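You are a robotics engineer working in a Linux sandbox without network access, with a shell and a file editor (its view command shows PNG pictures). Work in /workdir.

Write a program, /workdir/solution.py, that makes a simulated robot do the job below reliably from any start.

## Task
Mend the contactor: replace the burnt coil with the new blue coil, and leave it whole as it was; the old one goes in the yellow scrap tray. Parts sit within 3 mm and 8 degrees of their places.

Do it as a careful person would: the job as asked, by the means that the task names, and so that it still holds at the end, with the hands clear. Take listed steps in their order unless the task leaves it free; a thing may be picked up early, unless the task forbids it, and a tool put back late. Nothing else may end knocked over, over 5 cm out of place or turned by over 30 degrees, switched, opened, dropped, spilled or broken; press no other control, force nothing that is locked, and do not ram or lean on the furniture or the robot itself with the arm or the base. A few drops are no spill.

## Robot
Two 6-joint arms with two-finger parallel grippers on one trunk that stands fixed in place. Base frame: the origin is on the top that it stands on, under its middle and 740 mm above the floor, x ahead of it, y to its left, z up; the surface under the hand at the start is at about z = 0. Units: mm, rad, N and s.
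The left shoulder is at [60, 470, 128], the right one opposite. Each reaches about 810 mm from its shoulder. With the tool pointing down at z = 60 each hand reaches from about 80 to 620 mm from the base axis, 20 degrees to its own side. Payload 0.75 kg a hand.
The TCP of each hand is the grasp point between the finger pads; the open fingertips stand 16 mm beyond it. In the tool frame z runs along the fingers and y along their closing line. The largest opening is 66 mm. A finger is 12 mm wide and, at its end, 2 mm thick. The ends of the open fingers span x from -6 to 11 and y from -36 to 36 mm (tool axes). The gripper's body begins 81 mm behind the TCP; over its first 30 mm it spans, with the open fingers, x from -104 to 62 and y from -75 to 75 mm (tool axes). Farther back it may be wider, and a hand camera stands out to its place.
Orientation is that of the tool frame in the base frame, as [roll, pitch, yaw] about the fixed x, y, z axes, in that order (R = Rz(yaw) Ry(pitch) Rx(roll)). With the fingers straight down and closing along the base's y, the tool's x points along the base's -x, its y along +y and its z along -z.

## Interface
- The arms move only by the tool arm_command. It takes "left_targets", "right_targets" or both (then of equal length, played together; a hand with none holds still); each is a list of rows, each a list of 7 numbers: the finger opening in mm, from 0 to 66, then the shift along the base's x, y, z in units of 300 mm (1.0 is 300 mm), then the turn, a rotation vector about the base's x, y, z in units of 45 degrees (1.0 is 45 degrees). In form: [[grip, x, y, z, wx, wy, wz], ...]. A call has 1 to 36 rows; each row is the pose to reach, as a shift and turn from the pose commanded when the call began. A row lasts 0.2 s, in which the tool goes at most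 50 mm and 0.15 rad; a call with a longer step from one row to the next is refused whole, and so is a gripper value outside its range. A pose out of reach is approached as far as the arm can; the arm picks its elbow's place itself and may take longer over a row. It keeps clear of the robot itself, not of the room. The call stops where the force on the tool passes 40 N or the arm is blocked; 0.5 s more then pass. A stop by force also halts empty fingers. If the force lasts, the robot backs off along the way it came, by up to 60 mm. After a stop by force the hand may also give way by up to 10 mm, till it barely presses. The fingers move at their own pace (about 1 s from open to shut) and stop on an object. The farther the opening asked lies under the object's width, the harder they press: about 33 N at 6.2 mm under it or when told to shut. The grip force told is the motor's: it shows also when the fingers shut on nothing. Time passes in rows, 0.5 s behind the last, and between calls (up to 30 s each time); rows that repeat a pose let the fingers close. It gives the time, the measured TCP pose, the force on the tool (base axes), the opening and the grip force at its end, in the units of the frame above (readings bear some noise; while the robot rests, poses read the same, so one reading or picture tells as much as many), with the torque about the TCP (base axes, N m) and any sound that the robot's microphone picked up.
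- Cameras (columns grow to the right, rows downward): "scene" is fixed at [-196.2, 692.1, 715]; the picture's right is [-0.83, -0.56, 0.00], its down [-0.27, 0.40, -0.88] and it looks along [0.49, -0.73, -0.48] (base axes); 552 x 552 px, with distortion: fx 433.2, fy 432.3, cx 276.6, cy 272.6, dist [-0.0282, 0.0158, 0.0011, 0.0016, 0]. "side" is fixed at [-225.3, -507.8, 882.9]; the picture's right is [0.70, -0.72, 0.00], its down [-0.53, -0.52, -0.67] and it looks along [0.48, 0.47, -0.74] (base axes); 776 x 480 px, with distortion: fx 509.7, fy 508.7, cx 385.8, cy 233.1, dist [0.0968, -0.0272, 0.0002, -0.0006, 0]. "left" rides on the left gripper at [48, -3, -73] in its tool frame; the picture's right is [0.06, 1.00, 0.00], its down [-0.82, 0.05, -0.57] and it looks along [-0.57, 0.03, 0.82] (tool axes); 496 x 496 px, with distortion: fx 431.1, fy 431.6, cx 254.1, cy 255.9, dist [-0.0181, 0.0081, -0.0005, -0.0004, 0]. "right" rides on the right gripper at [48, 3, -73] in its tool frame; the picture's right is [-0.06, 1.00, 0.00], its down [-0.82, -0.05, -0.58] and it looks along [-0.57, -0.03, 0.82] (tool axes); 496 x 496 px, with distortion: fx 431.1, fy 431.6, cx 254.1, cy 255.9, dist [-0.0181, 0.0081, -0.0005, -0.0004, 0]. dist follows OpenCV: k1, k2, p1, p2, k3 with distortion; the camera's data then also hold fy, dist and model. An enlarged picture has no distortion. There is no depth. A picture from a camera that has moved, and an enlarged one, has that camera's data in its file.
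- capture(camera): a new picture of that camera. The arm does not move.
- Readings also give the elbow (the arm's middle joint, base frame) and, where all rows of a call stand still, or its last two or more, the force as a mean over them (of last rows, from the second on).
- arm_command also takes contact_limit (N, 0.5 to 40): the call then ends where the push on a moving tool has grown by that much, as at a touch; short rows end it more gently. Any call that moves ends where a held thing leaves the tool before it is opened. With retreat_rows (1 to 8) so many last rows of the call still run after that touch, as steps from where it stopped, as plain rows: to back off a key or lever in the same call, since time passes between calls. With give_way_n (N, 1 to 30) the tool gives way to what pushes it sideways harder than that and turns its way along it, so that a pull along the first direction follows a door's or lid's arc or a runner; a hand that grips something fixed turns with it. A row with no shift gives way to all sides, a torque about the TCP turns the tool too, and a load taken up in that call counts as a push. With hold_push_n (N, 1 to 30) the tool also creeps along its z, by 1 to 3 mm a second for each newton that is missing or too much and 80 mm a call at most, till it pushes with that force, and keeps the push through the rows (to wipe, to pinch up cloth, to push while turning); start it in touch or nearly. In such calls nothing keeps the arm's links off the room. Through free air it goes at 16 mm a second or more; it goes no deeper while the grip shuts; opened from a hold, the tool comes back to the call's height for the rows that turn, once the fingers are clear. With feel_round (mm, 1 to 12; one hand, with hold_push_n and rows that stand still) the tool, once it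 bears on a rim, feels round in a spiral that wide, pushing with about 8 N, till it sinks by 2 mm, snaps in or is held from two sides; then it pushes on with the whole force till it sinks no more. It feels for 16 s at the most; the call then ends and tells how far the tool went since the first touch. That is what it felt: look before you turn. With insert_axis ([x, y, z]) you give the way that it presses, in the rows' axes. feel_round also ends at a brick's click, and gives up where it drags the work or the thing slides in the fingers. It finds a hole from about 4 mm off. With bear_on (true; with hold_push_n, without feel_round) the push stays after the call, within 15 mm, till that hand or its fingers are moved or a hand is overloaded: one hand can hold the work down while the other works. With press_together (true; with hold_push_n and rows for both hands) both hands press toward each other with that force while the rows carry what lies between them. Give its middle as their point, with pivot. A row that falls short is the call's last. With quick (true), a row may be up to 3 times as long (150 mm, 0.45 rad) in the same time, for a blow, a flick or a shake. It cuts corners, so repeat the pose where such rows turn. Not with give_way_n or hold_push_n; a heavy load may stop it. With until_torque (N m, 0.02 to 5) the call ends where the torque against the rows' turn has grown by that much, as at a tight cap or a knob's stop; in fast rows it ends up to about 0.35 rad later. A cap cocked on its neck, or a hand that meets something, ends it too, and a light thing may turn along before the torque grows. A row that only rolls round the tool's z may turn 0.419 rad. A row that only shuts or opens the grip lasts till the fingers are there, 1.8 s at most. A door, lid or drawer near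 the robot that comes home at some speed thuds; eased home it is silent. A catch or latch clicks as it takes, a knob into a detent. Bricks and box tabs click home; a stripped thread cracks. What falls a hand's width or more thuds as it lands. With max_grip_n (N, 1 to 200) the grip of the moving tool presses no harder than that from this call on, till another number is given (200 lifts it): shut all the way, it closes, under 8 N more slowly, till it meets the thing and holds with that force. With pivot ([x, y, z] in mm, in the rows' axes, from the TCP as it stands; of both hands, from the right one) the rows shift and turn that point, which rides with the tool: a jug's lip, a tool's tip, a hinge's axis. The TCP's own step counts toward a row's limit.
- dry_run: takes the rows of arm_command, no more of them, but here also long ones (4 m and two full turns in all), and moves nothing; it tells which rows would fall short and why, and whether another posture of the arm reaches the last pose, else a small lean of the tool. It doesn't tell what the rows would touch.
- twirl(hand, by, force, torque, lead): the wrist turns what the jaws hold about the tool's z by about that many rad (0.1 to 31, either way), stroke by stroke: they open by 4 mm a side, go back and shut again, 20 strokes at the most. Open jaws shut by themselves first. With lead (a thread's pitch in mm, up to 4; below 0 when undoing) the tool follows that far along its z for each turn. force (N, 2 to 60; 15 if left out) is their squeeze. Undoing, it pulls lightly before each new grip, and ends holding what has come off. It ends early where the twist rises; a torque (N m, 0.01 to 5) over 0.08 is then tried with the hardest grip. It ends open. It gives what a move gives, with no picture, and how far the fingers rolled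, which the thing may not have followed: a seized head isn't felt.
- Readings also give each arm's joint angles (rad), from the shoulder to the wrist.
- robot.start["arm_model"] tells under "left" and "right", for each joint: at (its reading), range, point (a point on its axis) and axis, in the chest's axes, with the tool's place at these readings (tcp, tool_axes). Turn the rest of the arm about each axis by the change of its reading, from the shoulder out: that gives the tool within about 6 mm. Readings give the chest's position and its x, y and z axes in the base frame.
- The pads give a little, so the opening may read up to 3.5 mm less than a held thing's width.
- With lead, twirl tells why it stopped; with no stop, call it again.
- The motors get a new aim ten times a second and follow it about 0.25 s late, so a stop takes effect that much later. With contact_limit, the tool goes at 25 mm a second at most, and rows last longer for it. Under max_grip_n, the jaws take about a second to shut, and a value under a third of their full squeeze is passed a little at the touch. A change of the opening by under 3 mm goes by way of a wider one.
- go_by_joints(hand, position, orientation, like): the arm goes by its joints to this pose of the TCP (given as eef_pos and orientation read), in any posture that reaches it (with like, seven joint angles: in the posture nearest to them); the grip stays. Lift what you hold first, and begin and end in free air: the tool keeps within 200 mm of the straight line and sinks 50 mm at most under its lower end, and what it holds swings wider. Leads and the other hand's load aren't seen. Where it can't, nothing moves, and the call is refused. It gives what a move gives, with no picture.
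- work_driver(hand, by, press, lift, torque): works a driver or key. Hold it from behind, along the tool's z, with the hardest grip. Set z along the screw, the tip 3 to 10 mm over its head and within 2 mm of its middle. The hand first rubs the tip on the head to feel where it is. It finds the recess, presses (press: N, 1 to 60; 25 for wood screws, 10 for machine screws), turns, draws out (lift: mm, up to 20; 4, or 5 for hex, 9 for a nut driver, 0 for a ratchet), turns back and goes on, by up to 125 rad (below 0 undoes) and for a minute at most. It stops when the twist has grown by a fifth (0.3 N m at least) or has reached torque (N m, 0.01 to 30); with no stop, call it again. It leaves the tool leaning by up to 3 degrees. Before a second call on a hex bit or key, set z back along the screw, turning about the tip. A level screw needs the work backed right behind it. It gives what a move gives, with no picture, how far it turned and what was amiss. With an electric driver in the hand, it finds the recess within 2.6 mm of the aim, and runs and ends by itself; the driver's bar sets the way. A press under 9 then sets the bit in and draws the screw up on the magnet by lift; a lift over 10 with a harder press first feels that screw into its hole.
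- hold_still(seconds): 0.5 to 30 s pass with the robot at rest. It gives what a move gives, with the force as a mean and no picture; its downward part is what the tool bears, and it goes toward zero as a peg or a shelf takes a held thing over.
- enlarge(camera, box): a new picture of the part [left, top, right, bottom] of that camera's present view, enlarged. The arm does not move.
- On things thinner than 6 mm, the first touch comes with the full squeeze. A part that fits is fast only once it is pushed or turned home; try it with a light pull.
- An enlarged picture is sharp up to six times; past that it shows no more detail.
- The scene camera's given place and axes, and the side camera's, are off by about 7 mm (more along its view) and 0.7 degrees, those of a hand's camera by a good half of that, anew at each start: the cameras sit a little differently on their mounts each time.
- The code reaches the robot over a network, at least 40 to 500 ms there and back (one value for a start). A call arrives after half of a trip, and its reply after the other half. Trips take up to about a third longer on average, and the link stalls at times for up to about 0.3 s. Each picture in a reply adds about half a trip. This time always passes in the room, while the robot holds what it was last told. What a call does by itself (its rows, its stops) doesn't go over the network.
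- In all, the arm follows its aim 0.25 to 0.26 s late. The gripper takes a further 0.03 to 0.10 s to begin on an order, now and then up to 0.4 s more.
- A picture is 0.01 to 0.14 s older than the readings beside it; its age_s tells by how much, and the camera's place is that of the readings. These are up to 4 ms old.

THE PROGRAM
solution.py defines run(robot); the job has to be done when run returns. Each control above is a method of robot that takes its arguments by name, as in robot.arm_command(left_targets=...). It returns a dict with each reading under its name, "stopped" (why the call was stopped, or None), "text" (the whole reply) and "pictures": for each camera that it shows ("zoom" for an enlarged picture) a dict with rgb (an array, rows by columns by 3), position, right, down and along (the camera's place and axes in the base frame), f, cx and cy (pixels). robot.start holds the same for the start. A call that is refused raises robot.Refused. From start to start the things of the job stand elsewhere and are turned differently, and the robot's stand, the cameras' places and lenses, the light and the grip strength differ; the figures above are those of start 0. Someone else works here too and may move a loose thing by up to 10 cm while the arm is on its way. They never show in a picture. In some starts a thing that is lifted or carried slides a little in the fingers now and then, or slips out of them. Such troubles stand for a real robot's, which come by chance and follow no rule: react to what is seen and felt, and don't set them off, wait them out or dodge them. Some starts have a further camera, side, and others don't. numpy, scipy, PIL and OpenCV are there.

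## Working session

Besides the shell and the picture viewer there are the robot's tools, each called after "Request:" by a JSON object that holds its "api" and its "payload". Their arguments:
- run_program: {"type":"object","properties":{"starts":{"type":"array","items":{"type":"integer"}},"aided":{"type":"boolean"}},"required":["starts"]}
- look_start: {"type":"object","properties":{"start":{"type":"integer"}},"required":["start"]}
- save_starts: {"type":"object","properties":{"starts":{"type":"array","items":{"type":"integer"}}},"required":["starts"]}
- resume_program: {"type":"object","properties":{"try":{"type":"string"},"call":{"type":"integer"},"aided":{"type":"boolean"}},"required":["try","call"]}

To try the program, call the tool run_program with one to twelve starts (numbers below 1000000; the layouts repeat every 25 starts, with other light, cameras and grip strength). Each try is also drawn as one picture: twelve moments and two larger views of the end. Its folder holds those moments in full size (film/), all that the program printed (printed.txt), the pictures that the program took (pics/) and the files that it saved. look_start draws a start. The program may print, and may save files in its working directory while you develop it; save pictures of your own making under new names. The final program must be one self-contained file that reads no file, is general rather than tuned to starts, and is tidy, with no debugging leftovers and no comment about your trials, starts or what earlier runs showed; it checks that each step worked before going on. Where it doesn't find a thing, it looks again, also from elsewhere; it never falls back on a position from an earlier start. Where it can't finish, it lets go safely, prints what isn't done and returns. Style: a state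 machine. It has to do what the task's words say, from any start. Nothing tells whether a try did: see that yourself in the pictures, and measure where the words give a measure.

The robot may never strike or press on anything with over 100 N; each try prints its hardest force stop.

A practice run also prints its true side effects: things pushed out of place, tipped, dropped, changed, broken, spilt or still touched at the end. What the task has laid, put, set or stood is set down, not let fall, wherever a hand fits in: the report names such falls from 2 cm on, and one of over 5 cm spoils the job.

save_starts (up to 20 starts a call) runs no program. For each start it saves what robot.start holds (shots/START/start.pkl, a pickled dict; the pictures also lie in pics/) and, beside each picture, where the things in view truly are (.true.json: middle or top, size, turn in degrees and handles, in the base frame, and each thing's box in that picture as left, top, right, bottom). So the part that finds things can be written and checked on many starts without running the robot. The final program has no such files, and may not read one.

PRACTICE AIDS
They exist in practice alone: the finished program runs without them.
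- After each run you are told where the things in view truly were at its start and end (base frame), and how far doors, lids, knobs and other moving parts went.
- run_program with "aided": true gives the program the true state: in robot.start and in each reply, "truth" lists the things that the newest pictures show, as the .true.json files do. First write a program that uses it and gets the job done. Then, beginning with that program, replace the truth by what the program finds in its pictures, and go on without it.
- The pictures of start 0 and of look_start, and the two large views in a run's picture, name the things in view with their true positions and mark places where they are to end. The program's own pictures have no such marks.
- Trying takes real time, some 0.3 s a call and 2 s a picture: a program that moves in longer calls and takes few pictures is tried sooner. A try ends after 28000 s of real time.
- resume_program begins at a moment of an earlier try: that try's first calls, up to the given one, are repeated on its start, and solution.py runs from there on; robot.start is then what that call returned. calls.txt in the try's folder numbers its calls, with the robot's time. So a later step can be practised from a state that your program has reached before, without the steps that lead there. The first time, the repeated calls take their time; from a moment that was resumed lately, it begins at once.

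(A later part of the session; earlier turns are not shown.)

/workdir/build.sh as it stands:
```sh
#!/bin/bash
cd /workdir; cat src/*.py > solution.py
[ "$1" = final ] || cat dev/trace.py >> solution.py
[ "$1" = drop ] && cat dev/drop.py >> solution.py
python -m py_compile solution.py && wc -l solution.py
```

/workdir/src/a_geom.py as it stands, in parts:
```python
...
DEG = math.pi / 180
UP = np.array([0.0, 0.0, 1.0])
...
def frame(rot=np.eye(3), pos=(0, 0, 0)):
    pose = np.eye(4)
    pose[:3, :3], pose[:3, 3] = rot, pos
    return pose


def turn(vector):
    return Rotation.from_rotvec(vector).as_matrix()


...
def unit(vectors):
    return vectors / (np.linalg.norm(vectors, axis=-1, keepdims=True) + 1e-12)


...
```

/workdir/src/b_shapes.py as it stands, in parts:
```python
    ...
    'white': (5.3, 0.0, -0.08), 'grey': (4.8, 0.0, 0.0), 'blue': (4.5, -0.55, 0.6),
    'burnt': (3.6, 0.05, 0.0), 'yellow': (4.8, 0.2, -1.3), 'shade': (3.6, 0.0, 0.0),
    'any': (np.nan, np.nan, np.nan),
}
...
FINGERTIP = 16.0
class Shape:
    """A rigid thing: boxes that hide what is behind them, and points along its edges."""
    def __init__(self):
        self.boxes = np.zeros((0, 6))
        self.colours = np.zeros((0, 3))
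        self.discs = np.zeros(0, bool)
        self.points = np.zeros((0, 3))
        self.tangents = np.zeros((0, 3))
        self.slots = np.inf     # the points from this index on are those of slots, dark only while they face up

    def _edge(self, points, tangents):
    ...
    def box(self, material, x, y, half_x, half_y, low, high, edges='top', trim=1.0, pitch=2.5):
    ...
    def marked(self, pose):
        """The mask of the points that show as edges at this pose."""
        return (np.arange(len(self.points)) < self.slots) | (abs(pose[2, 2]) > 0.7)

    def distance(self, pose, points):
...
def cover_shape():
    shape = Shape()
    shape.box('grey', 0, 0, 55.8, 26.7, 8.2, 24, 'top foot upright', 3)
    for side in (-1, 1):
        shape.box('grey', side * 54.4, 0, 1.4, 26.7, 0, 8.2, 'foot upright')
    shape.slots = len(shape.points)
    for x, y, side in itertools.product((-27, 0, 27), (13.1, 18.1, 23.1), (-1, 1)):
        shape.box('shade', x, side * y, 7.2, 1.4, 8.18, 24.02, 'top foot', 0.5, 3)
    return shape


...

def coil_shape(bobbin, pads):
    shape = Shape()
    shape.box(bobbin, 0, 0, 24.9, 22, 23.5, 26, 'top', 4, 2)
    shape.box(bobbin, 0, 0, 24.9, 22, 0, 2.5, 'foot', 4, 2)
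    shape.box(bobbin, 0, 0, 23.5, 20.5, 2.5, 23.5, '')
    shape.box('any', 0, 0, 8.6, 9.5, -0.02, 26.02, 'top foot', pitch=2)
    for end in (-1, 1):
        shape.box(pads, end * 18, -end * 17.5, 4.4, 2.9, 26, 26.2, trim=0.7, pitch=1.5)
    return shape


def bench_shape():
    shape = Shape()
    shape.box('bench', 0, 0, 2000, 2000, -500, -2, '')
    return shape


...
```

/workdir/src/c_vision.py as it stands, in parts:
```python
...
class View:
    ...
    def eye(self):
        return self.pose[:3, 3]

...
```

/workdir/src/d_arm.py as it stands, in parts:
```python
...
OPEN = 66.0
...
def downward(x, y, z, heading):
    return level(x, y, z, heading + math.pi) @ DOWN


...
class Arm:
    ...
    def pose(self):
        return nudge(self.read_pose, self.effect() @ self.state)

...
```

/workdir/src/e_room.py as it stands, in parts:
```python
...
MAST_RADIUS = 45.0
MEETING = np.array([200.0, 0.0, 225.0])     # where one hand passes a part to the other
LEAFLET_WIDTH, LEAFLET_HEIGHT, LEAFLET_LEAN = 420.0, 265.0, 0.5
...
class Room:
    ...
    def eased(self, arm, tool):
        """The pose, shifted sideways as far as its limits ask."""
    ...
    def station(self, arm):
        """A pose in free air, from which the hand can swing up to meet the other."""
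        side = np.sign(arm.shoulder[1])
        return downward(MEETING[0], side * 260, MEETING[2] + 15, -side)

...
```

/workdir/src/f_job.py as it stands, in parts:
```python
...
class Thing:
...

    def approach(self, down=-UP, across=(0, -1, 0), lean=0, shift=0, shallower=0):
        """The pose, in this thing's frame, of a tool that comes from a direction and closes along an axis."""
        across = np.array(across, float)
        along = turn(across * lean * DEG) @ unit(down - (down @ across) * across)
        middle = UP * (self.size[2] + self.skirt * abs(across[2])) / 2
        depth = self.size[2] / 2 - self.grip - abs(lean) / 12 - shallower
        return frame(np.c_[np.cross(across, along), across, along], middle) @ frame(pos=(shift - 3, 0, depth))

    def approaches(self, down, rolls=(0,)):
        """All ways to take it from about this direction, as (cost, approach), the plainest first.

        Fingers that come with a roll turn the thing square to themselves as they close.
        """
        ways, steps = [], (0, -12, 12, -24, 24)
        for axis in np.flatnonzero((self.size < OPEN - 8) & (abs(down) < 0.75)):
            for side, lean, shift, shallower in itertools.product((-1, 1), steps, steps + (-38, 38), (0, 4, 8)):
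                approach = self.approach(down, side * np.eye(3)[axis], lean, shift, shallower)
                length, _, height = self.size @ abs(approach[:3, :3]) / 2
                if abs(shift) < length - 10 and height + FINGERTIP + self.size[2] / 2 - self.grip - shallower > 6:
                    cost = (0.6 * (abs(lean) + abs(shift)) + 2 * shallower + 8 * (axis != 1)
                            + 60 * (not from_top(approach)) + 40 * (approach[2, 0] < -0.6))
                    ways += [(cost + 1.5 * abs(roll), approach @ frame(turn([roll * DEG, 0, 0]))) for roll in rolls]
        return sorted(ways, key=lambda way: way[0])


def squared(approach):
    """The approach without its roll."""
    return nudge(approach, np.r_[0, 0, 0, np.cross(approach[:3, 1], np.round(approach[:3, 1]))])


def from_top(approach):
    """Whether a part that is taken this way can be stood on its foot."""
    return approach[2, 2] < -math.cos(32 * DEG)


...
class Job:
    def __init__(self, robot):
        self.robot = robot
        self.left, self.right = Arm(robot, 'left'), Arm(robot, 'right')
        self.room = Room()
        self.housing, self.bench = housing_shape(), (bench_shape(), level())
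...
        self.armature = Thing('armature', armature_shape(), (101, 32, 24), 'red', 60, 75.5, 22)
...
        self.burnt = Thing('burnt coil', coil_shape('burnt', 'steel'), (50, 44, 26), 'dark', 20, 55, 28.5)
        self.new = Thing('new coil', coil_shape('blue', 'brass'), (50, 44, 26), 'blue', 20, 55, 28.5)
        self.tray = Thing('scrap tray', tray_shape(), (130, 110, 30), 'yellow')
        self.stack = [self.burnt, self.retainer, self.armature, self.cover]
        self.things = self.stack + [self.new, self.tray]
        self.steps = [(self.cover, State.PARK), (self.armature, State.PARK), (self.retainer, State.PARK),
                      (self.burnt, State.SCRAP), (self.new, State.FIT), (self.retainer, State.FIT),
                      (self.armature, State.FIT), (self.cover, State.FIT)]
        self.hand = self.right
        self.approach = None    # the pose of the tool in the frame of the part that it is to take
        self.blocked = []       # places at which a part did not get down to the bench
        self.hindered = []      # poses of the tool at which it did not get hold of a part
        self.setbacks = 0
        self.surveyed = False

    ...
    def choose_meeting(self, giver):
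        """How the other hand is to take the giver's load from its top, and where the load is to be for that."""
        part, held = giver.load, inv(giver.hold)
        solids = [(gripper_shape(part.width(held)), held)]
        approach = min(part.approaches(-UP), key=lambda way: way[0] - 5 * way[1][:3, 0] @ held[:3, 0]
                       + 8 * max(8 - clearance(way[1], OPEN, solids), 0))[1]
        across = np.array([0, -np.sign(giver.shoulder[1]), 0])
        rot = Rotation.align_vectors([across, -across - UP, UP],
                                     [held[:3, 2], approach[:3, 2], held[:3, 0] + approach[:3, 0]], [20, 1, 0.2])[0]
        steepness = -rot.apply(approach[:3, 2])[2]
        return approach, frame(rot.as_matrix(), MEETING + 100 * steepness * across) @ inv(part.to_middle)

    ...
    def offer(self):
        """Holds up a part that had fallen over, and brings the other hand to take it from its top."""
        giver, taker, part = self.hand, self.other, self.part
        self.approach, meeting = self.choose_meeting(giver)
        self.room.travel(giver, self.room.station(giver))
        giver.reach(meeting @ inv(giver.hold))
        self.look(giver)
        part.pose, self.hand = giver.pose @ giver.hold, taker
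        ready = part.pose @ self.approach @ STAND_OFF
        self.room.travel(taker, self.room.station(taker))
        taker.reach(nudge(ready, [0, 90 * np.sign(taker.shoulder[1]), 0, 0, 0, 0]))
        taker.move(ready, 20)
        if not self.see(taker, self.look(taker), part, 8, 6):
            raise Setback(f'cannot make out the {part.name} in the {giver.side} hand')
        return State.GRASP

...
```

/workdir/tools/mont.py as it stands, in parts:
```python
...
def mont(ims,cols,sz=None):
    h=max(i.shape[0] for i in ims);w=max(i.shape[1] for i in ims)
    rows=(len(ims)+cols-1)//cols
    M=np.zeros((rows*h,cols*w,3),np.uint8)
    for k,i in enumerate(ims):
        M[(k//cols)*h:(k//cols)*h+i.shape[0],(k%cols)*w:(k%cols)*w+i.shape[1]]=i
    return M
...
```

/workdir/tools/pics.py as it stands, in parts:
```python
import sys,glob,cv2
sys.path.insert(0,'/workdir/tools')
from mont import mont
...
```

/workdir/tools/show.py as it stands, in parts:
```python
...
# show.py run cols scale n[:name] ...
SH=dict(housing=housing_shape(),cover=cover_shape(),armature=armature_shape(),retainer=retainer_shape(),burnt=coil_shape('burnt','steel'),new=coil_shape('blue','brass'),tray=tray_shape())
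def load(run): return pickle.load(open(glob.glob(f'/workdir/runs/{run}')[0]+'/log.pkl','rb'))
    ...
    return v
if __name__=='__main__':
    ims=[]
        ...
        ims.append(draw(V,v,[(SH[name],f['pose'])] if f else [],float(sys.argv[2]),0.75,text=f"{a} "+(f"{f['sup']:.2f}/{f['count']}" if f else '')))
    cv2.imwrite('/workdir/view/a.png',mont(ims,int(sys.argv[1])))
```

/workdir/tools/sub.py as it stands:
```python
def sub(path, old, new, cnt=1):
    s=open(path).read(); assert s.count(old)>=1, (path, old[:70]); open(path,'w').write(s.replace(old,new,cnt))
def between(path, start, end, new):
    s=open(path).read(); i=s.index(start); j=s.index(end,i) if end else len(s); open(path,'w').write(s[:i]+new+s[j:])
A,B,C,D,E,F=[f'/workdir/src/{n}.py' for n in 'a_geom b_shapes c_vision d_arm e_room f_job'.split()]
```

```bash
cd /workdir && cat > /tmp/e.py <<'E'
import sys; sys.path.insert(0,'/workdir/tools')
from sub import *
sub(B,"        self.slots = np.inf     # the points from this index on are those of slots, dark only while they face up\n",
"        self.level_only = self.steep_only = slice(0)    # points that make good edges in some attitudes only\n")
sub(B,"        return (np.arange(len(self.points)) < self.slots) | (abs(pose[2, 2]) > 0.7)\n",
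'''        mask = np.ones(len(self.points), bool)
        mask[self.steep_only if abs(pose[2, 2]) > 0.7 else self.level_only] = False
        return mask
''')
sub(B,"    shape.slots = len(shape.points)\n","    shape.level_only = slice(len(shape.points), None)\n")
sub(B,"'burnt': (3.6, 0.05, 0.0), 'yellow': (4.8, 0.2, -1.3), 'shade': (3.6, 0.0, 0.0),\n    'any'","'burnt': (3.6, 0.05, 0.0), 'brown': (4.1, 0.3, -0.22), 'yellow': (4.8, 0.2, -1.3),\n    'shade': (3.6, 0.0, 0.0), 'any'")
between(B,"def coil_shape(","def bench_shape(",'''def coil_shape(bobbin, winding, pads):
    shape = Shape()
    shape.box(bobbin, 0, 0, 24.9, 22, 23.5, 26, 'top', 4, 2)
    shape.box(bobbin, 0, 0, 24.9, 22, 0, 2.5, 'foot', 4, 2)
    shape.box('any', 0, 0, 8.6, 9.5, -0.02, 26.02, 'top foot', pitch=2)
    for end in (-1, 1):
        shape.box(pads, end * 18, -end * 17.5, 4.4, 2.9, 26, 26.2, trim=0.7, pitch=1.5)
    shape.steep_only = slice(len(shape.points), None)
    shape.box(winding, 0, 0, 23.5, 20.5, 2.5, 23.5, 'top foot upright', 4, 2)
    return shape


''')
sub(F,"coil_shape('burnt', 'steel')","coil_shape('burnt', 'brown', 'steel')")
sub(F,"coil_shape('blue', 'brass')","coil_shape('blue', 'blue', 'brass')")
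sub('/workdir/tools/show.py',"coil_shape('burnt','steel')","coil_shape('burnt','brown','steel')")
sub('/workdir/tools/show.py',"coil_shape('blue','brass')","coil_shape('blue','blue','brass')")
between(F,"    def approach(self","def squared(",'''    def approach(self, down=-UP, across=(0, -1, 0), lean=0, shift=0, shallower=0):
        """The pose, in this thing's frame, of a tool that comes from a direction and closes along an axis."""
        across = np.array(across, float)
        along = unit(down - (down @ across) * across)
        middle = UP * (self.size[2] + self.skirt * abs(across[2])) / 2
        depth = self.size[2] / 2 - self.grip - abs(lean) / 16 - shallower
        return (frame(np.c_[np.cross(across, along), across, along], middle)
                @ frame(turn([0, lean * DEG, 0]), (shift, 0, depth + FINGERTIP)) @ frame(pos=(-3, 0, -FINGERTIP)))

    def approaches(self, down, rolls=(0,)):
        """All ways to take it from about this direction, as (cost, approach), the plainest first.

        Fingers that come with a roll turn the thing square to themselves as they close.
        """
        ways, steps = [], (0, -12, 12, -24, 24)
        for axis, side in itertools.product(np.flatnonzero((self.size < OPEN - 8) & (abs(down) < 0.75)), (-1, 1)):
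            plain = self.approach(down, side * np.eye(3)[axis])
            length, _, height = self.size @ abs(plain[:3, :3]) / 2
            overlap = height + FINGERTIP + self.size[2] / 2 - self.grip
            for lean, shift, shallower in itertools.product(steps, steps + (-38, 38), (0, 4, 8)):
                if abs(shift) < length - 12 and overlap - shallower > 6:
                    approach = self.approach(down, plain[:3, 1], lean, shift, shallower)
                    cost = (0.6 * (abs(lean) + abs(shift)) + 2 * shallower + 8 * (axis != 1)
                            + 60 * (not from_top(approach)) + 40 * (approach[2, 0] < -0.6))
                    ways += [(cost + 1.5 * abs(roll), approach @ frame(turn([roll * DEG, 0, 0]))) for roll in rolls]
        return sorted(ways, key=lambda way: way[0])


''')
sub(E,"MEETING = np.array([200.0, 0.0, 225.0])","MEETING = np.array([240.0, 0.0, 230.0])")
sub(E,"        return downward(MEETING[0], side * 260, MEETING[2] + 15, -side)","        return self.eased(arm, downward(MEETING[0], side * 260, MEETING[2] + 10, -side))")
sub(F,"MEETING + 100 * steepness * across)","MEETING + (140 * steepness - 40) * across)")
sub(F,"[0, 90 * np.sign(taker.shoulder[1])","[0, 70 * np.sign(taker.shoulder[1])")
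E
python /tmp/e.py && ./build.sh drop && cat > tools/snap1.py <<'E'
from snap import *
import multiprocessing as mp
if __name__=='__main__':
    jobs=[]
    for a in sys.argv[1:]:
        if 'start' in a: run=a; ns=[s['n'] for s in load(run)['snaps']]
        else: jobs.append((run,ns.index(int(a))))
    cv2.setNumThreads(1)
    with mp.get_context('spawn').Pool(2) as p: res=p.map(one,jobs,1)
    for r in res: print(r[0][5:])
    cv2.imwrite('/workdir/view/a.png',mont([r[1] for r in res][:12],4))
E
OMP_NUM_THREADS=1 python tools/snap1.py 024_start51 50 52 53 55 57 59 61 63 67 69 79 91 023_start52 69 015_start47 54
```

```text
1930 solution.py
tart51 v50 burnt co true [340.0, -66.0, 25.0] 54.0 90 none |-0.85/66 -0.82/60 -0.70/81 18s
tart51 v52 burnt co true [340.0, -66.0, 25.0] 54.0 90 none |-0.76/54 -0.77/47 -0.74/45 16s
tart51 v53 burnt co true [340.0, -66.0, 25.0] 54.0 90 ok  d[ 2.  5. -5.] t90 |+0.92/87 +0.98/71 +0.98/70 18s
tart51 v55 burnt co true [340.0, -66.0, 25.0] 54.0 90 ok  d[ 1.  1. -3.] t90 |+0.99/87 +0.98/84 +0.95/87 18s
tart51 v57 burnt co true [340.0, -66.0, 25.0] 54.0 90 ok  d[ 1.  0. -2.] t90 |-0.96/82 -0.94/80 -0.93/81 22s
tart51 v59 burnt co true [340.0, -66.0, 25.0] 54.0 90 ok  d[ 2. -0. -1.] t90 |-0.90/108 -0.90/107 -0.89/106 21s
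tart51 v61 burnt co true [340.0, -66.0, 25.0] 54.0 90 none |-0.95/80 -0.85/97 -0.90/79 20s
tart51 v63 burnt co true [340.0, -66.0, 25.0] 54.0 90 ok  d[ 1.  0. -2.] t90 |-0.97/79 -0.95/82 -0.96/81 19s
tart51 v67 burnt co true [340.0, -66.0, 25.0] 54.0 90 ok  d[ 4.  2. -3.] t89 |-0.86/110 -0.87/105 -0.87/104 17s
tart51 v69 burnt co true [340.0, -66.0, 25.0] 54.0 90 ok  d[ 3.  2. -7.] t90 |-0.85/108 -0.80/128 -0.83/108 18s
tart51 v79 burnt co true [340.0, -66.0, 25.0] 54.0 90 none |-0.91/66 -0.91/64 -0.89/67 15s
tart51 v91 burnt co true [340.0, -66.0, 25.0] 54.0 90 ok  d[ 1. -0. -2.] t90 |-0.97/80 -0.97/77 -0.93/78 19s
tart52 v69 new coil true [125.0, 165.0, 22.0] -8.0 90 ok  d[-10.   5.  -3.] t91 |+0.92/190 +0.91/191 +0.87/195 12s
tart47 v54 new coil true [165.0, 167.0, 22.0] -45.0 90 ok  d[ 1. -0. -2.] t89 |+0.87/177 +0.87/179 +0.84/181 17s
```

```bash
cd /workdir && ls && wc -l src/*.py && cat build.sh && cat dev/drop.py && ls runs 2>/dev/null | tail -5
```

```text
__pycache__
build.sh
dev
pics
runs
shots
solution.py
src
src_v1
src_v2
src_v3
start0
tools
view
  104 src/a_geom.py
  209 src/b_shapes.py
  383 src/c_vision.py
  249 src/d_arm.py
  167 src/e_room.py
  678 src/f_job.py
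 1790 total
#!/bin/bash
cd /workdir; cat src/*.py > solution.py
[ "$1" = final ] || cat dev/trace.py >> solution.py
[ "$1" = drop ] && cat dev/drop.py >> solution.py
python -m py_compile solution.py && wc -l solution.py


# ==== practice only: lets a part fall on the way, to try the recovery
_DROP = dict(rng=None, armed=None, p=0.6, left=4, nasty=0.7)
_cmd2 = Arm.command
def _rows(self, steps, k):
    rows = [[float(v) for v in (self.grip if i < k else 66, *s[:3] / 300, *s[3:] / (45 * DEG))] for i, s in enumerate(steps)]
    self.reply = self.robot.arm_command(**{f'{self.side}_targets': rows})
def _dropping(self, steps, **o):
    d = _DROP; j = _J[0]
    if d['rng'] is None: d['rng'] = np.random.default_rng(int(abs(self.robot.start['right_ft_force'][0] * 977 + self.robot.start['right_eef_pos'][0] * 1310)))
    rng = d['rng']
    if not (j.left.load or j.right.load): d['armed'] = None
    elif d['armed'] is None:
        d['armed'] = rng.uniform(15, 220) if d['left'] and rng.random() < d['p'] and self.load and self.load.flat else 1e9
    if self.load and not o:
        way = np.cumsum([norm(b[:3] - a[:3]) for a, b in zip([np.zeros(6)] + list(steps), steps)])
        if way[-1] > d['armed']:
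            k = int((way > d['armed']).argmax()); d['left'] -= 1; d['armed'] = 1e9
            if rng.random() < d['nasty']:
                _rows(self, list(steps[:k + 1]), 99)
                up = max(0, (150 if outside(self.pose[:3, 3], j.room.housing, BODY) < 70 else 105) - self.pose[2, 3]) + rng.uniform(0, 15)
                axis = self.pose[:3, 0] * rng.choice([-1, 1]) + 0.4 * rng.normal() * self.pose[:3, 1]
                step = np.r_[0, 0, up, unit(axis) * rng.uniform(35, 58) * DEG]
                _rows(self, paced([step * [1, 1, 1, 0, 0, 0], step]), 99)
                _say('DROP nasty', self.load.name, _f(self.pose @ self.hold, 1))
                _rows(self, [np.zeros(6)] * 3, 0)
                _rows(self, paced([step * [0, 0, 0, -1, -1, -1]]), 0)
            else:
                _rows(self, (list(steps) + [steps[-1]] * 2)[:k + 3], k)
                _say('DROP', self.load.name, _f(self.pose @ self.hold, 1))
            self.slack[:] = 0
            lost, self.load = self.load, None; self.grip = 66
            lost.pose, lost.flat = self.pose @ self.hold, False
            raise Setback(f'the {lost.name} slipped out of the fingers')
        d['armed'] -= way[-1]
    return _cmd2(self, steps, **o)
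Arm.command = _dropping
MOST_SETBACKS = 4
023_start52
024_start47
024_start51
024_start53
024_start54
```

```bash
cd /workdir && cat src/f_job.py
```

```text
# ---------------------------------------------------------------- the job

HALF_TURN = level(yaw=math.pi)
STAND_OFF = frame(pos=(30, 0, -65))         # from a grasp to where the camera has the part in full view
TRAY_FLOOR = 4.0
SURVEY_POINTS = ((250, -70), (380, -300), (200, -290), (80, -190), (150, 10), (380, -90), (260, 100), (110, 130),
                 (260, -400), (380, 100), (200, 240))
MOST_SETBACKS = 10


class Thing:
    """A loose thing. Heights: `seat` and `entry` of its foot in the contactor, `grip` of the TCP over its foot,
    and `skirt` of the hollow under it."""

    def __init__(self, name, shape, size, kind, seat=None, entry=None, grip=None, skirt=0.0):
        self.name, self.shape, self.size, self.kind = name, shape, np.array(size, float), kind
        self.seat, self.entry, self.grip, self.skirt = seat, entry, grip, skirt
        self.to_middle = frame(pos=(0, 0, self.size[2] / 2))
        self.overturn = frame(turn([math.pi, 0, 0]), (0, 0, self.size[2] + skirt))
        self.pose = None
        self.flat = True        # false while it may lie any way round, or on top of something

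    def doubt(self, shift, angle):
        if self.flat:
            return spread([shift, shift, 0.6], np.array([0.3, 0.3, angle]) * DEG)
        return spread(shift, angle * DEG)

    def width(self, approach):
        return (self.size - UP * self.skirt)[abs(approach[:3, 1]).argmax()]

    def approach(self, down=-UP, across=(0, -1, 0), lean=0, shift=0, shallower=0):
        """The pose, in this thing's frame, of a tool that comes from a direction and closes along an axis."""
        across = np.array(across, float)
        along = unit(down - (down @ across) * across)
        middle = UP * (self.size[2] + self.skirt * abs(across[2])) / 2
        depth = self.size[2] / 2 - self.grip - abs(lean) / 16 - shallower
        return (frame(np.c_[np.cross(across, along), across, along], middle)
                @ frame(turn([0, lean * DEG, 0]), (shift, 0, depth + FINGERTIP)) @ frame(pos=(-3, 0, -FINGERTIP)))

    def approaches(self, down, rolls=(0,)):
        """All ways to take it from about this direction, as (cost, approach), the plainest first.

        Fingers that come with a roll turn the thing square to themselves as they close.
        """
        ways, steps = [], (0, -12, 12, -24, 24)
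        for axis, side in itertools.product(np.flatnonzero((self.size < OPEN - 8) & (abs(down) < 0.75)), (-1, 1)):
            plain = self.approach(down, side * np.eye(3)[axis])
            length, _, height = self.size @ abs(plain[:3, :3]) / 2
            overlap = height + FINGERTIP + self.size[2] / 2 - self.grip
            for lean, shift, shallower in itertools.product(steps, steps + (-38, 38), (0, 4, 8)):
                if abs(shift) < length - 12 and overlap - shallower > 6:
                    approach = self.approach(down, plain[:3, 1], lean, shift, shallower)
                    cost = (0.6 * (abs(lean) + abs(shift)) + 2 * shallower + 8 * (axis != 1)
                            + 60 * (not from_top(approach)) + 40 * (approach[2, 0] < -0.6))
                    ways += [(cost + 1.5 * abs(roll), approach @ frame(turn([roll * DEG, 0, 0]))) for roll in rolls]
        return sorted(ways, key=lambda way: way[0])


def squared(approach):
    """The approach without its roll."""
    return nudge(approach, np.r_[0, 0, 0, np.cross(approach[:3, 1], np.round(approach[:3, 1]))])


def from_top(approach):
    """Whether a part that is taken this way can be stood on its foot."""
    return approach[2, 2] < -math.cos(32 * DEG)


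class State(Enum):
    SURVEY = auto()
    AIM = auto()
    FIND = auto()
    GRASP = auto()
    LIFT = auto()
    OFFER = auto()
    RELEASE = auto()
    PARK = auto()
    SCRAP = auto()
    FIT = auto()
    CHECK = auto()
    RECOVER = auto()
    FINISH = auto()
    GIVE_UP = auto()
    END = auto()


class Job:
    def __init__(self, robot):
        self.robot = robot
        self.left, self.right = Arm(robot, 'left'), Arm(robot, 'right')
        self.room = Room()
        self.housing, self.bench = housing_shape(), (bench_shape(), level())
        self.cover = Thing('arc cover', cover_shape(), (112, 54, 24), 'pale', 78, 85.2, 22, 8.2)
        self.armature = Thing('armature', armature_shape(), (101, 32, 24), 'red', 60, 75.5, 22)
        self.retainer = Thing('retainer', retainer_shape(), (52, 36, 9), 'pale', 46, 55, 18.7)
        self.burnt = Thing('burnt coil', coil_shape('burnt', 'brown', 'steel'), (50, 44, 26), 'dark', 20, 55, 28.5)
        self.new = Thing('new coil', coil_shape('blue', 'blue', 'brass'), (50, 44, 26), 'blue', 20, 55, 28.5)
        self.tray = Thing('scrap tray', tray_shape(), (130, 110, 30), 'yellow')
        self.stack = [self.burnt, self.retainer, self.armature, self.cover]
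        self.things = self.stack + [self.new, self.tray]
        self.steps = [(self.cover, State.PARK), (self.armature, State.PARK), (self.retainer, State.PARK),
                      (self.burnt, State.SCRAP), (self.new, State.FIT), (self.retainer, State.FIT),
                      (self.armature, State.FIT), (self.cover, State.FIT)]
        self.hand = self.right
        self.approach = None    # the pose of the tool in the frame of the part that it is to take
        self.blocked = []       # places at which a part did not get down to the bench
        self.hindered = []      # poses of the tool at which it did not get hold of a part
        self.setbacks = 0
        self.surveyed = False

    @property
    def part(self):
        return self.steps[0][0]

    @property
    def goal(self):
        return self.steps[0][1]

    @property
    def other(self):
        return self.left if self.hand is self.right else self.right

    def run(self):
        handlers = {State.SURVEY: self.survey, State.AIM: self.aim, State.FIND: self.find, State.GRASP: self.grasp,
                    State.LIFT: self.lift, State.OFFER: self.offer, State.RELEASE: self.release,
                    State.PARK: self.park, State.SCRAP: self.scrap, State.FIT: self.fit, State.CHECK: self.check,
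                    State.RECOVER: self.recover, State.FINISH: self.finish, State.GIVE_UP: self.give_up}
        state = State.SURVEY
        while state is not State.END:
            try:
                state = handlers[state]()
            except (Setback, self.robot.Refused) as setback:
                print(f'{state.name}: {setback}')
                self.setbacks += 1
                if state is State.GIVE_UP:
                    return
                state = State.RECOVER if self.setbacks <= MOST_SETBACKS else State.GIVE_UP

    # ---- looking

    def seat(self, part):
        return raised(self.room.housing, part.seat)

    def seated(self, but=None):
        return [(part.shape, self.seat(part)) for part in self.stack if part is not but]

    def loose(self, but=None):
        skipped = self.stack + [but, self.left.load, self.right.load]
        return [thing for thing in self.things if thing not in skipped and thing.pose is not None]

    def scene(self, but=None):
        """The contactor and what lies about, as (shape, pose)."""
        loose = [(thing.shape, thing.pose) for thing in self.loose(but)]
        return [(self.housing, self.room.housing)] + self.seated(but) + loose

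    def on_contactor(self, pose):
        return pose[2, 3] > 10 and outside(pose[:3, 3], self.room.housing, BODY) < 0

    def look(self, arm):
        """A picture from a hand's camera. It measures how the load is held and recalibrates on the contactor."""
        view = arm.look()
        if arm.load:
            self.measure_hold(arm, view)
            view.hide_box(arm.pose @ arm.hold, arm.load.size)
        if norm(view.eye - arm.landmark[:3, 3]) < 420:
            arm.sight(view, self.housing, arm.landmark, spread(0.2, 0.05 * DEG), self.seated(), True)
        if arm is self.right:
            self.room.housing = arm.landmark
            self.room.chart(view)
        return view

    def measure_hold(self, arm, view):
        tool = arm.pose
        for shift, angle in (([2, 0.7, 3], [1, 3, 1]), ([6, 1, 7], [2, 10, 2])):
            doubt = spread(shift, np.array(angle) * DEG, tool[:3, :3])
            fit = locate(view, arm.load.shape, tool @ arm.hold, doubt, self.scene())
            if fit.good:
                arm.hold = inv(tool) @ fit.pose
                return

    def see(self, arm, view, thing, shift, angle):
        """Measures a thing near where it was last; tells whether it is there."""
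        prior = thing.pose
        if thing in self.stack:
            prior, shift, angle = self.seat(thing), 1.2, 1.5
        fit = arm.sight(view, thing.shape, prior, thing.doubt(shift, angle), self.scene(thing))
        if fit:
            thing.pose = on_level(fit.pose, prior[2, 3]) if thing.flat else fit.pose
        return fit is not None

    def on_bench(self, points):
        return (self.room.leaflet_gaps(points) > 0) & (outside(points, self.room.housing, BODY) > 4)

    def guesses(self, view, thing):
        """Poses at which a view may show a thing: flat on the bench, or however it fell."""
        if thing.flat:
            turns = (0, math.pi / 2)[:1 + (thing.size[0] < 1.3 * thing.size[1])]
            return [guess @ level(yaw=yaw) for guess in patches(view, thing.kind, thing.size, 0)
                    if self.on_bench(guess[:3, 3]) for yaw in turns]
        floors = [(0, self.on_bench(np.dstack([MAP, 0 * MAP[..., 0]])))]
        floors += [(height, outside(MAP, self.room.housing, BODY) < 0) for height in (self.new.entry, HOUSING[2])]
        floors += [(other.size[2], outside(MAP, other.pose, other.size[:2] / 2) < 0) for other in self.loose(thing)]
        points = spots(view, thing.kind, thing.size, floors, thing.pose[:3, 3])
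        fallen_back = [raised(self.room.housing, height) for height in np.arange(thing.seat, thing.entry + 6, 5)]
        return [thing.pose] + fallen_back + tumbles(view, thing.kind, thing.shape, thing.size, points)

    def likely(self, view, thing, fit):
        """Whether a fit is well borne out, has the thing's colour, and rests on something."""
        points = apply(fit.pose, thing.shape.points)
        space = min(shape.distance(pose, points) for shape, pose in self.scene(thing) + [self.bench])
        rests = thing.flat or (abs(space) < 3 + view.depth(fit.pose[:3, 3]) / 40 and fit.merit > 18)
        return (rests and fit.support > 0.7 and fit.count > 0.45 * len(Edges(view, thing.shape, fit.pose).points)
                and view.share(thing.kind, fit.pose, thing.size) > 0.3)

    def spot(self, arm, view, thing):
        """Finds a thing anywhere in a view; tells whether it did."""
        def fits(guesses, shift, angle):
            found = [arm.sight(view, thing.shape, guess, thing.doubt(shift, angle), self.scene(thing), learn=False)
                     for guess in guesses]
            return sorted(filter(None, found), key=lambda fit: -fit.merit)

        if not thing.flat:
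            self.room.hide_leaflet(view)
            hide_known(view, self.scene(thing))
        found = fits(self.guesses(view, thing), 5, 6 if thing.flat else 10)
        if not thing.flat:
            found += fits([fit.pose @ thing.overturn for fit in found[:3]], 2, 4)
        found = [fit for fit in found if self.likely(view, thing, fit)]
        if not found:
            return False
        pose = max(found, key=lambda fit: fit.merit).pose
        if thing in (self.retainer, self.burnt) and pose[2, 2] < 0:     # these may lie either side up
            pose = pose @ thing.overturn
        if thing.pose is not None and pose[:3, 0] @ thing.pose[:3, 0] < 0:
            pose = pose @ HALF_TURN
        thing.pose = on_level(pose, 0) if thing.flat else pose
        return True

    def use(self, arm):
        """Makes this the working hand, and gets the other out of its way."""
        if arm is not self.hand:
            self.rest(self.hand)
        self.hand = arm

    def rest(self, arm):
        self.room.travel(arm, downward(arm.shoulder[0] + 250, 0.85 * arm.shoulder[1], 230, 0))

    def overlook(self, point, height=290):
        """A view of a point on the bench from whichever hand gets there, or None."""
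        for arm in (self.right, self.left):
            pose = self.room.viewpoint(arm, np.r_[point, 0], height, 24 * DEG)
            if pose is not None:
                self.use(arm)
                self.room.travel(arm, pose)
                return self.look(arm)
        return None

    def leads(self, thing):
        """Points of the bench worth a look: where the thing was, where fixed cameras hint, and all over."""
        last = [] if thing.pose is None else [thing.pose[:2, 3]]
        yield from last * 2
        for camera in [name for name in ('scene', 'side') if name in self.robot.start['pictures']]:
            view = View(self.robot.capture(camera=camera)['pictures'][camera])
            for guess in patches(view, thing.kind, thing.size, 0, 2):
                if self.room.leaflet_gaps(guess[:3, 3]) > -20:
                    yield guess[:2, 3]
        yield from sorted(SURVEY_POINTS, key=lambda point: sum(norm(point - place) for place in last))

    def search(self, thing):
        for count, point in enumerate(self.leads(thing)):
            view = self.overlook(point, 290 if count else 220)
            if view and self.spot(self.hand, view, thing):
                return
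        raise Setback(f'cannot find the {thing.name}')

    def find_contactor(self):
        arm, whole = self.right, self.housing
        for part in self.stack:
            whole = whole.joined(part.shape, part.seat)
        for point in SURVEY_POINTS:
            pose = self.room.viewpoint(arm, np.r_[point, 50], 270, 26 * DEG)
            if pose is None:
                continue
            self.room.travel(arm, pose)
            view = arm.look()
            for guess in patches(view, 'pale', self.cover.size, self.cover.seat, 5):
                facing = guess[:2, 0] @ (arm.shoulder[:2] - guess[:2, 3]) > 0
                arm.set_landmark(guess if facing else guess @ HALF_TURN, 15, 8)
                if arm.sight(view, whole, arm.landmark, spread(0.2, 0.05 * DEG), (), True):
                    self.room.housing = arm.landmark
                    return
        raise Setback('cannot find the contactor')

    # ---- planning

    def ease(self, part, pose, beside_housing=True):
        """The room that the right hand has to take a part from a pose and put it straight in."""
        ways = (pose, pose @ HALF_TURN)[:1 + (part is self.new)]
        return max(self.room.margin_to_work(self.right, way @ part.approach(), beside_housing) for way in ways)

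    def handy(self, arm, approach):
        """Whether the part, taken this way, can go straight in. Only a coil may go in either way round."""
        along = abs(approach[0, 0]) if self.part in (self.new, self.burnt) else approach[0, 0]
        return arm is self.right and min(along, -approach[2, 2]) > math.cos(9 * DEG) and norm(approach[:2, 3]) < 8
< truncated lines 305-353 >
...points - self.right.shoulder[:2], axis=2) < LONGEST_REACH - 15
        for swing in (0, -45, 45, 90):
            yaw = yaw_of(self.room.housing) + swing * DEG
            room = self.room.open_places(np.array([part.size[0] / 2, 39]) + rim, yaw, taken)[::4, ::4]
            cost, usable = distance + abs(swing) - 3 * np.minimum(room, 12), reached & (room > 0)
            found += [(price, point, yaw) for price, point in zip(cost[usable], points[usable])]
        for price, point, yaw in sorted(found, key=lambda place: place[0]):
            yield price, level(*point, 0, yaw)

    def choose_place(self, arm):
        """A place for the load, from where the right hand can take it up again with ease."""
        part, best, least = arm.load, None, np.inf
        for rim, needed in ((11, 3), (4, -2)):
            for cost, pose in self.places(part, rim):
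                if cost > least or norm(pose[:2, 3] - arm.shoulder[:2]) > LONGEST_REACH:
                    continue
                again = self.ease(part, pose)
                for pose in (pose, pose @ HALF_TURN)[:1 + (part is self.new)]:
                    tool = pose @ inv(arm.hold)
                    spare = min(self.room.margin_to_work(arm, tool), again)
                    total = cost + 2 * max(20 - spare, 0) + 8 * abs(arm.wrist_roll(tool) - arm.wrist_roll(arm.pose))
                    if spare > needed and total < least:
                        best, least = pose, total
            if best is not None:
                return best
        raise Setback(f'no bare place for the {part.name}')

    def choose_place_in_tray(self, arm):
        def ease(pose):
            tool = pose @ inv(arm.hold)
            return (min(self.room.margin_to_work(arm, tool), 15) - 0.4 * norm(pose[:2, 3] - self.tray.pose[:2, 3])
                    - 4 * abs(arm.wrist_roll(tool) - arm.wrist_roll(arm.pose)))
        return max((raised(self.tray.pose @ level(*shift, 0, yaw * DEG), TRAY_FLOOR)
                    for shift in itertools.product((-16, 0, 16), (-8, 0, 8)) for yaw in range(0, 360, 30)), key=ease)

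    # ---- handling

    def close_in(self, arm, distance, tolerance):
        """Brings the open fingers to so far short of their grasp on the part, looking after each move."""
        part = self.part
        for _ in range(4):
            target = backed(part.pose @ self.approach, distance)
            if distance and part.flat:
                arm.move(target, 15)
            elif arm.follow(arm.line(arm.pose, target, 5), contact_limit=20):
                raise Setback(f'the fingers met something at the {part.name}')
            if not arm.settle(target, tolerance):
                raise Setback(f'the fingers do not get to the {part.name}')
            if not self.see(arm, self.look(arm), part, 2, 2):
                raise Setback(f'the {part.name} is no longer under the hand')
            if miss(arm.pose, backed(part.pose @ self.approach, distance)) < tolerance + 0.6:
                return

    def align(self, arm, height, tolerance, tries):
        """Brings the load over the middle of the contactor, looking after each move."""
        for _ in range(tries):
            arm.move(raised(self.room.housing, height) @ inv(arm.hold), 10)
            self.look(arm)
            error = gap(arm.pose @ arm.hold, raised(self.room.housing, height))
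            if max(norm(error[:2]), abs(error[2]) / 3, 40 * norm(error[3:])) < tolerance:
                return

    def set_down(self, arm, place):
        """Lowers the load onto a flat place and lets go of it; tells whether it got down there."""
        arm.move(raised(place, 36) @ inv(arm.hold), 12)
        self.look(arm)
        arm.follow(arm.line(arm.pose, raised(place, 8) @ inv(arm.hold), 5), contact_limit=16)
        for _ in range(2):
            arm.press(3, 1.6)
            if (arm.pose @ arm.hold)[2, 3] > place[2, 3] + 5:
                self.look(arm)
            if (arm.pose @ arm.hold)[2, 3] < place[2, 3] + 5:
                part = arm.load
                arm.let_go(min(part.width(inv(arm.hold)) + 14, OPEN))
                part.pose, part.flat = on_level(part.pose, place[2, 3]), True
                return True
        return False

    def depth_left(self, arm):
        self.look(arm)
        return (arm.pose @ arm.hold)[2, 3] - arm.load.seat

    def enter(self, arm):
        """Works the load past the rim at its entry; tells whether it is in."""
        part = arm.load
        rim = part.entry - part.seat - 2.5
        arm.move(raised(self.room.housing, part.entry - 5) @ inv(arm.hold), 5)
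        for _ in range(4):
            if self.depth_left(arm) < rim:
                return tilt_of(arm.pose @ arm.hold) < 4 * DEG
            arm.press(3, 1.2, self.seat(part) @ inv(arm.hold))
        if self.depth_left(arm) > rim and part.size[0] < 60:
            arm.press(8, 0.4, feel_round=4)
        return self.depth_left(arm) < rim

    def press_home(self, arm):
        """Presses the load down to its seat, where the cover has to snap in; tells whether it got there."""
        left = (arm.pose @ arm.hold)[2, 3] - arm.load.seat
        for force in (5, 10, 18):
            arm.press(force, 1.6 + max(left, 0) / 14)
            left = self.depth_left(arm)
            if left < 1.5 and (arm.load is not self.cover or 'snap' in arm.sounds):
                return True
        return False

    def single_out(self):
        """Leaves at most the working hand with a load, and the other one out of its way."""
        if self.other.load:
            self.hand.let_go()
            self.hand = self.other
        self.rest(self.other)

    def restack(self, parts):
        self.stack = parts
        self.room.top = max([HOUSING[2]] + [part.seat + part.size[2] for part in parts])

    def unseat(self, part):
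        """Notes that a part is not where it should be, and may lie any way round."""
        self.restack([other for other in self.stack if other is not part])
        part.flat = False

    # ---- states

    def survey(self):
        """Finds the contactor, the leaflet behind it, the tray, the new coil and the free bench."""
        self.rest(self.left)
        self.find_contactor()
        middle = self.room.housing[:3, 3]
        self.room.travel(self.right, self.room.housing @ frame(pos=(110, 0, 185)) @ DOWN)
        self.look(self.right)
        for side in (0, -100, 60):
            self.room.travel(self.right, downward(middle[0] - 40, middle[1] + side, 230, 0))
            if self.room.find_leaflet(self.look(self.right)):
                break
        self.left.set_landmark(self.room.housing, 2, 0.5)
        for point in SURVEY_POINTS[1:5]:
            view = self.overlook(point)
            for thing in (self.tray, self.new):
                if view and thing.pose is None:
                    self.spot(self.hand, view, thing)
        for thing in (self.tray, self.new):
            if thing.pose is None:
                self.search(thing)
        if self.ease(self.new, self.new.pose, False) < 3:
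            self.steps.insert(0, (self.new, State.PARK))
        self.surveyed = True
        return State.AIM

    def aim(self):
        """Begins a step; measures the tray while the hand is still empty."""
        if not self.steps:
            return State.FINISH
        if self.goal is not State.SCRAP:
            return State.FIND
        for _ in range(3):
            view = self.overlook(self.tray.pose[:2, 3], 200)
            if view and self.see(self.hand, view, self.tray, 8, 4):
                return State.FIND
            if not (view and self.spot(self.hand, view, self.tray)):
                self.search(self.tray)
        raise Setback('cannot get a close look at the tray')

    def find(self):
        """Brings a hand over the step's part and measures where that is."""
        part = self.part
        if part in self.stack:
            part.pose = self.seat(part)
        for _ in range(4):
            arm, self.approach = self.choose_grasp(part)
            self.use(arm)
            self.room.travel(arm, part.pose @ self.approach @ STAND_OFF)
            view, expected = self.look(arm), part.pose
            if part.flat and self.see(arm, view, part, 6, 5):
                return State.GRASP
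            if part in self.stack:
                self.unseat(part)
            if not self.spot(arm, view, part):
                self.search(part)
            elif miss(part.pose, expected) < 9:
                return State.GRASP
        raise Setback(f'cannot get a close look at the {part.name}')

    def grasp(self):
        arm, part, approach = self.hand, self.part, self.approach
        hover = FINGERTIP + 12 - apply(inv(approach), box_corners(part.size))[:, 2].min()
        opening = self.gape(part, approach)[0]
        if opening < OPEN or not part.flat:
            arm.move(backed(part.pose @ approach, max(-(inv(part.pose @ approach) @ arm.pose)[2, 3], hover)), 15)
        if opening < OPEN:
            arm.set_fingers(opening)
        self.hindered.append(part.pose @ approach)
        self.close_in(arm, hover, 3.0)
        self.close_in(arm, 0, 1.6)
        arm.set_fingers(0)
        if abs(arm.reading('opening') + 1.5 - part.width(approach)) > 4:
            raise Setback(f'the fingers did not get the {part.name}')
        self.hindered.clear()
        short = (inv(arm.pose) @ part.pose @ approach)[:3, 3] * (1, 0, 1)
        arm.load, arm.hold = part, frame(pos=short) @ inv(squared(approach))
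        return State.RELEASE if self.other.load else State.LIFT

    def lift(self):
        arm, part = self.hand, self.part
        self.restack([other for other in self.stack if other is not part])
        if self.on_contactor(part.pose):
            arm.move(raised(arm.pose, max(part.entry - part.pose[2, 3], 0) + 8), 4)
        else:
            arm.move(raised(arm.pose, 25), 6)
        self.look(arm)
        if part is self.new and arm.hold[0, 0] < 0:
            arm.hold = arm.hold @ HALF_TURN
        if not from_top(arm.hold):
            return State.OFFER
        ready = self.handy(arm, inv(arm.hold)) if self.goal is State.FIT else arm is self.right
        return self.goal if ready else State.PARK

    def offer(self):
        """Holds up a part that had fallen over, and brings the other hand to take it from its top."""
        giver, taker, part = self.hand, self.other, self.part
        self.approach, meeting = self.choose_meeting(giver)
        self.room.travel(giver, self.room.station(giver))
        giver.reach(meeting @ inv(giver.hold))
        self.look(giver)
        part.pose, self.hand = giver.pose @ giver.hold, taker
        ready = part.pose @ self.approach @ STAND_OFF
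        self.room.travel(taker, self.room.station(taker))
        taker.reach(nudge(ready, [0, 70 * np.sign(taker.shoulder[1]), 0, 0, 0, 0]))
        taker.move(ready, 20)
        if not self.see(taker, self.look(taker), part, 8, 6):
            raise Setback(f'cannot make out the {part.name} in the {giver.side} hand')
        return State.GRASP

    def release(self):
        """The hand that offered the part lets go of it."""
        self.other.let_go()
        self.rest(self.other)
        return State.PARK

    def park(self):
        arm, part = self.hand, self.part
        for _ in range(3):
            place = self.choose_place(arm)
            self.room.travel(arm, place @ inv(arm.hold))
            if self.set_down(arm, place):
                return State.CHECK if self.goal is State.PARK else State.AIM
            self.blocked.append((place, part.size[:2] / 2))
        raise Setback(f'something is in the way of the {part.name}')

    def scrap(self):
        arm, tray = self.hand, self.tray
        place = self.choose_place_in_tray(arm)
        self.room.travel(arm, raised(place, CRUISE) @ inv(arm.hold))
        if self.look(arm).overlap(tray.kind, tray.pose, tray.size) < 0.6:
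            raise Setback('the tray is no longer under the hand')
        if not self.set_down(arm, place):
            raise Setback('the burnt coil does not get down into the tray')
        self.burnt.flat = False
        return State.CHECK

    def fit(self):
        arm, part = self.hand, self.part
        self.room.travel(arm, self.seat(part) @ inv(arm.hold))
        self.look(arm)
        for _ in range(3):
            self.align(arm, part.entry + 18, 2.5, 2)
            self.align(arm, part.entry + 5, 1.0, 4)
            arm.sounds = ''
            if self.enter(arm) and self.press_home(arm):
                arm.let_go()
                part.flat = True
                self.restack(self.stack + [part])
                return State.CHECK
        raise Setback(f'the {part.name} does not go in')

    def check(self):
        """Looks whether the part is where the step was to bring it."""
        arm, part = self.hand, self.part
        over = downward(*part.pose[:2, 3], part.pose[2, 3] + part.size[2] + 65, heading_of(arm.pose))
        self.room.travel(arm, over @ frame(pos=(35, 0, 0)))
        view = self.look(arm)
        if not self.see(arm, view, part, 3, 3):
            self.unseat(part)
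            raise Setback(f'the {part.name} is not where it was put')
        if self.goal is State.FIT and norm(part.pose[:2, 3] - self.room.housing[:2, 3]) > 1.8:
            raise Setback(f'the {part.name} sits off its place')
        view.hide_box(part.pose, part.size)
        if self.goal is State.SCRAP and view.overlap(self.tray.kind, self.tray.pose, self.tray.size) < 0.6:
            raise Setback('the burnt coil is not in the tray')
        self.steps.pop(0)
        self.setbacks = 0
        return State.AIM

    def recover(self):
        if not self.surveyed:
            return State.SURVEY
        self.single_out()
        if self.hand.load:
            return State.PARK if from_top(self.hand.hold) else State.OFFER
        self.hand.let_go()
        if self.steps and self.part not in self.stack and (self.setbacks > 1 or not self.part.flat):
            self.part.flat = False
            self.search(self.part)
        return State.AIM

    def finish(self):
        self.rest(self.right)
        print('The contactor is mended and the burnt coil lies in the scrap tray.')
        return State.END

    def give_up(self):
        """Says what is left to do, and lowers what is still held onto the bench."""
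        print('Not done: ' + ', '.join(f'{goal.name.lower()} the {part.name}' for part, goal in self.steps))
        with contextlib.suppress(Setback, self.robot.Refused):
            self.single_out()
            if self.hand.load:
                self.hand.hold = inv(self.hand.load.approach())
                self.room.travel(self.hand, self.choose_place(self.hand) @ inv(self.hand.hold))
        for _ in range(2 if self.hand.load else 0):
            self.hand.press(3, 6.0)
        self.hand.let_go()
        self.rest(self.hand)
        return State.END


def run(robot):
    Job(robot).run()
```

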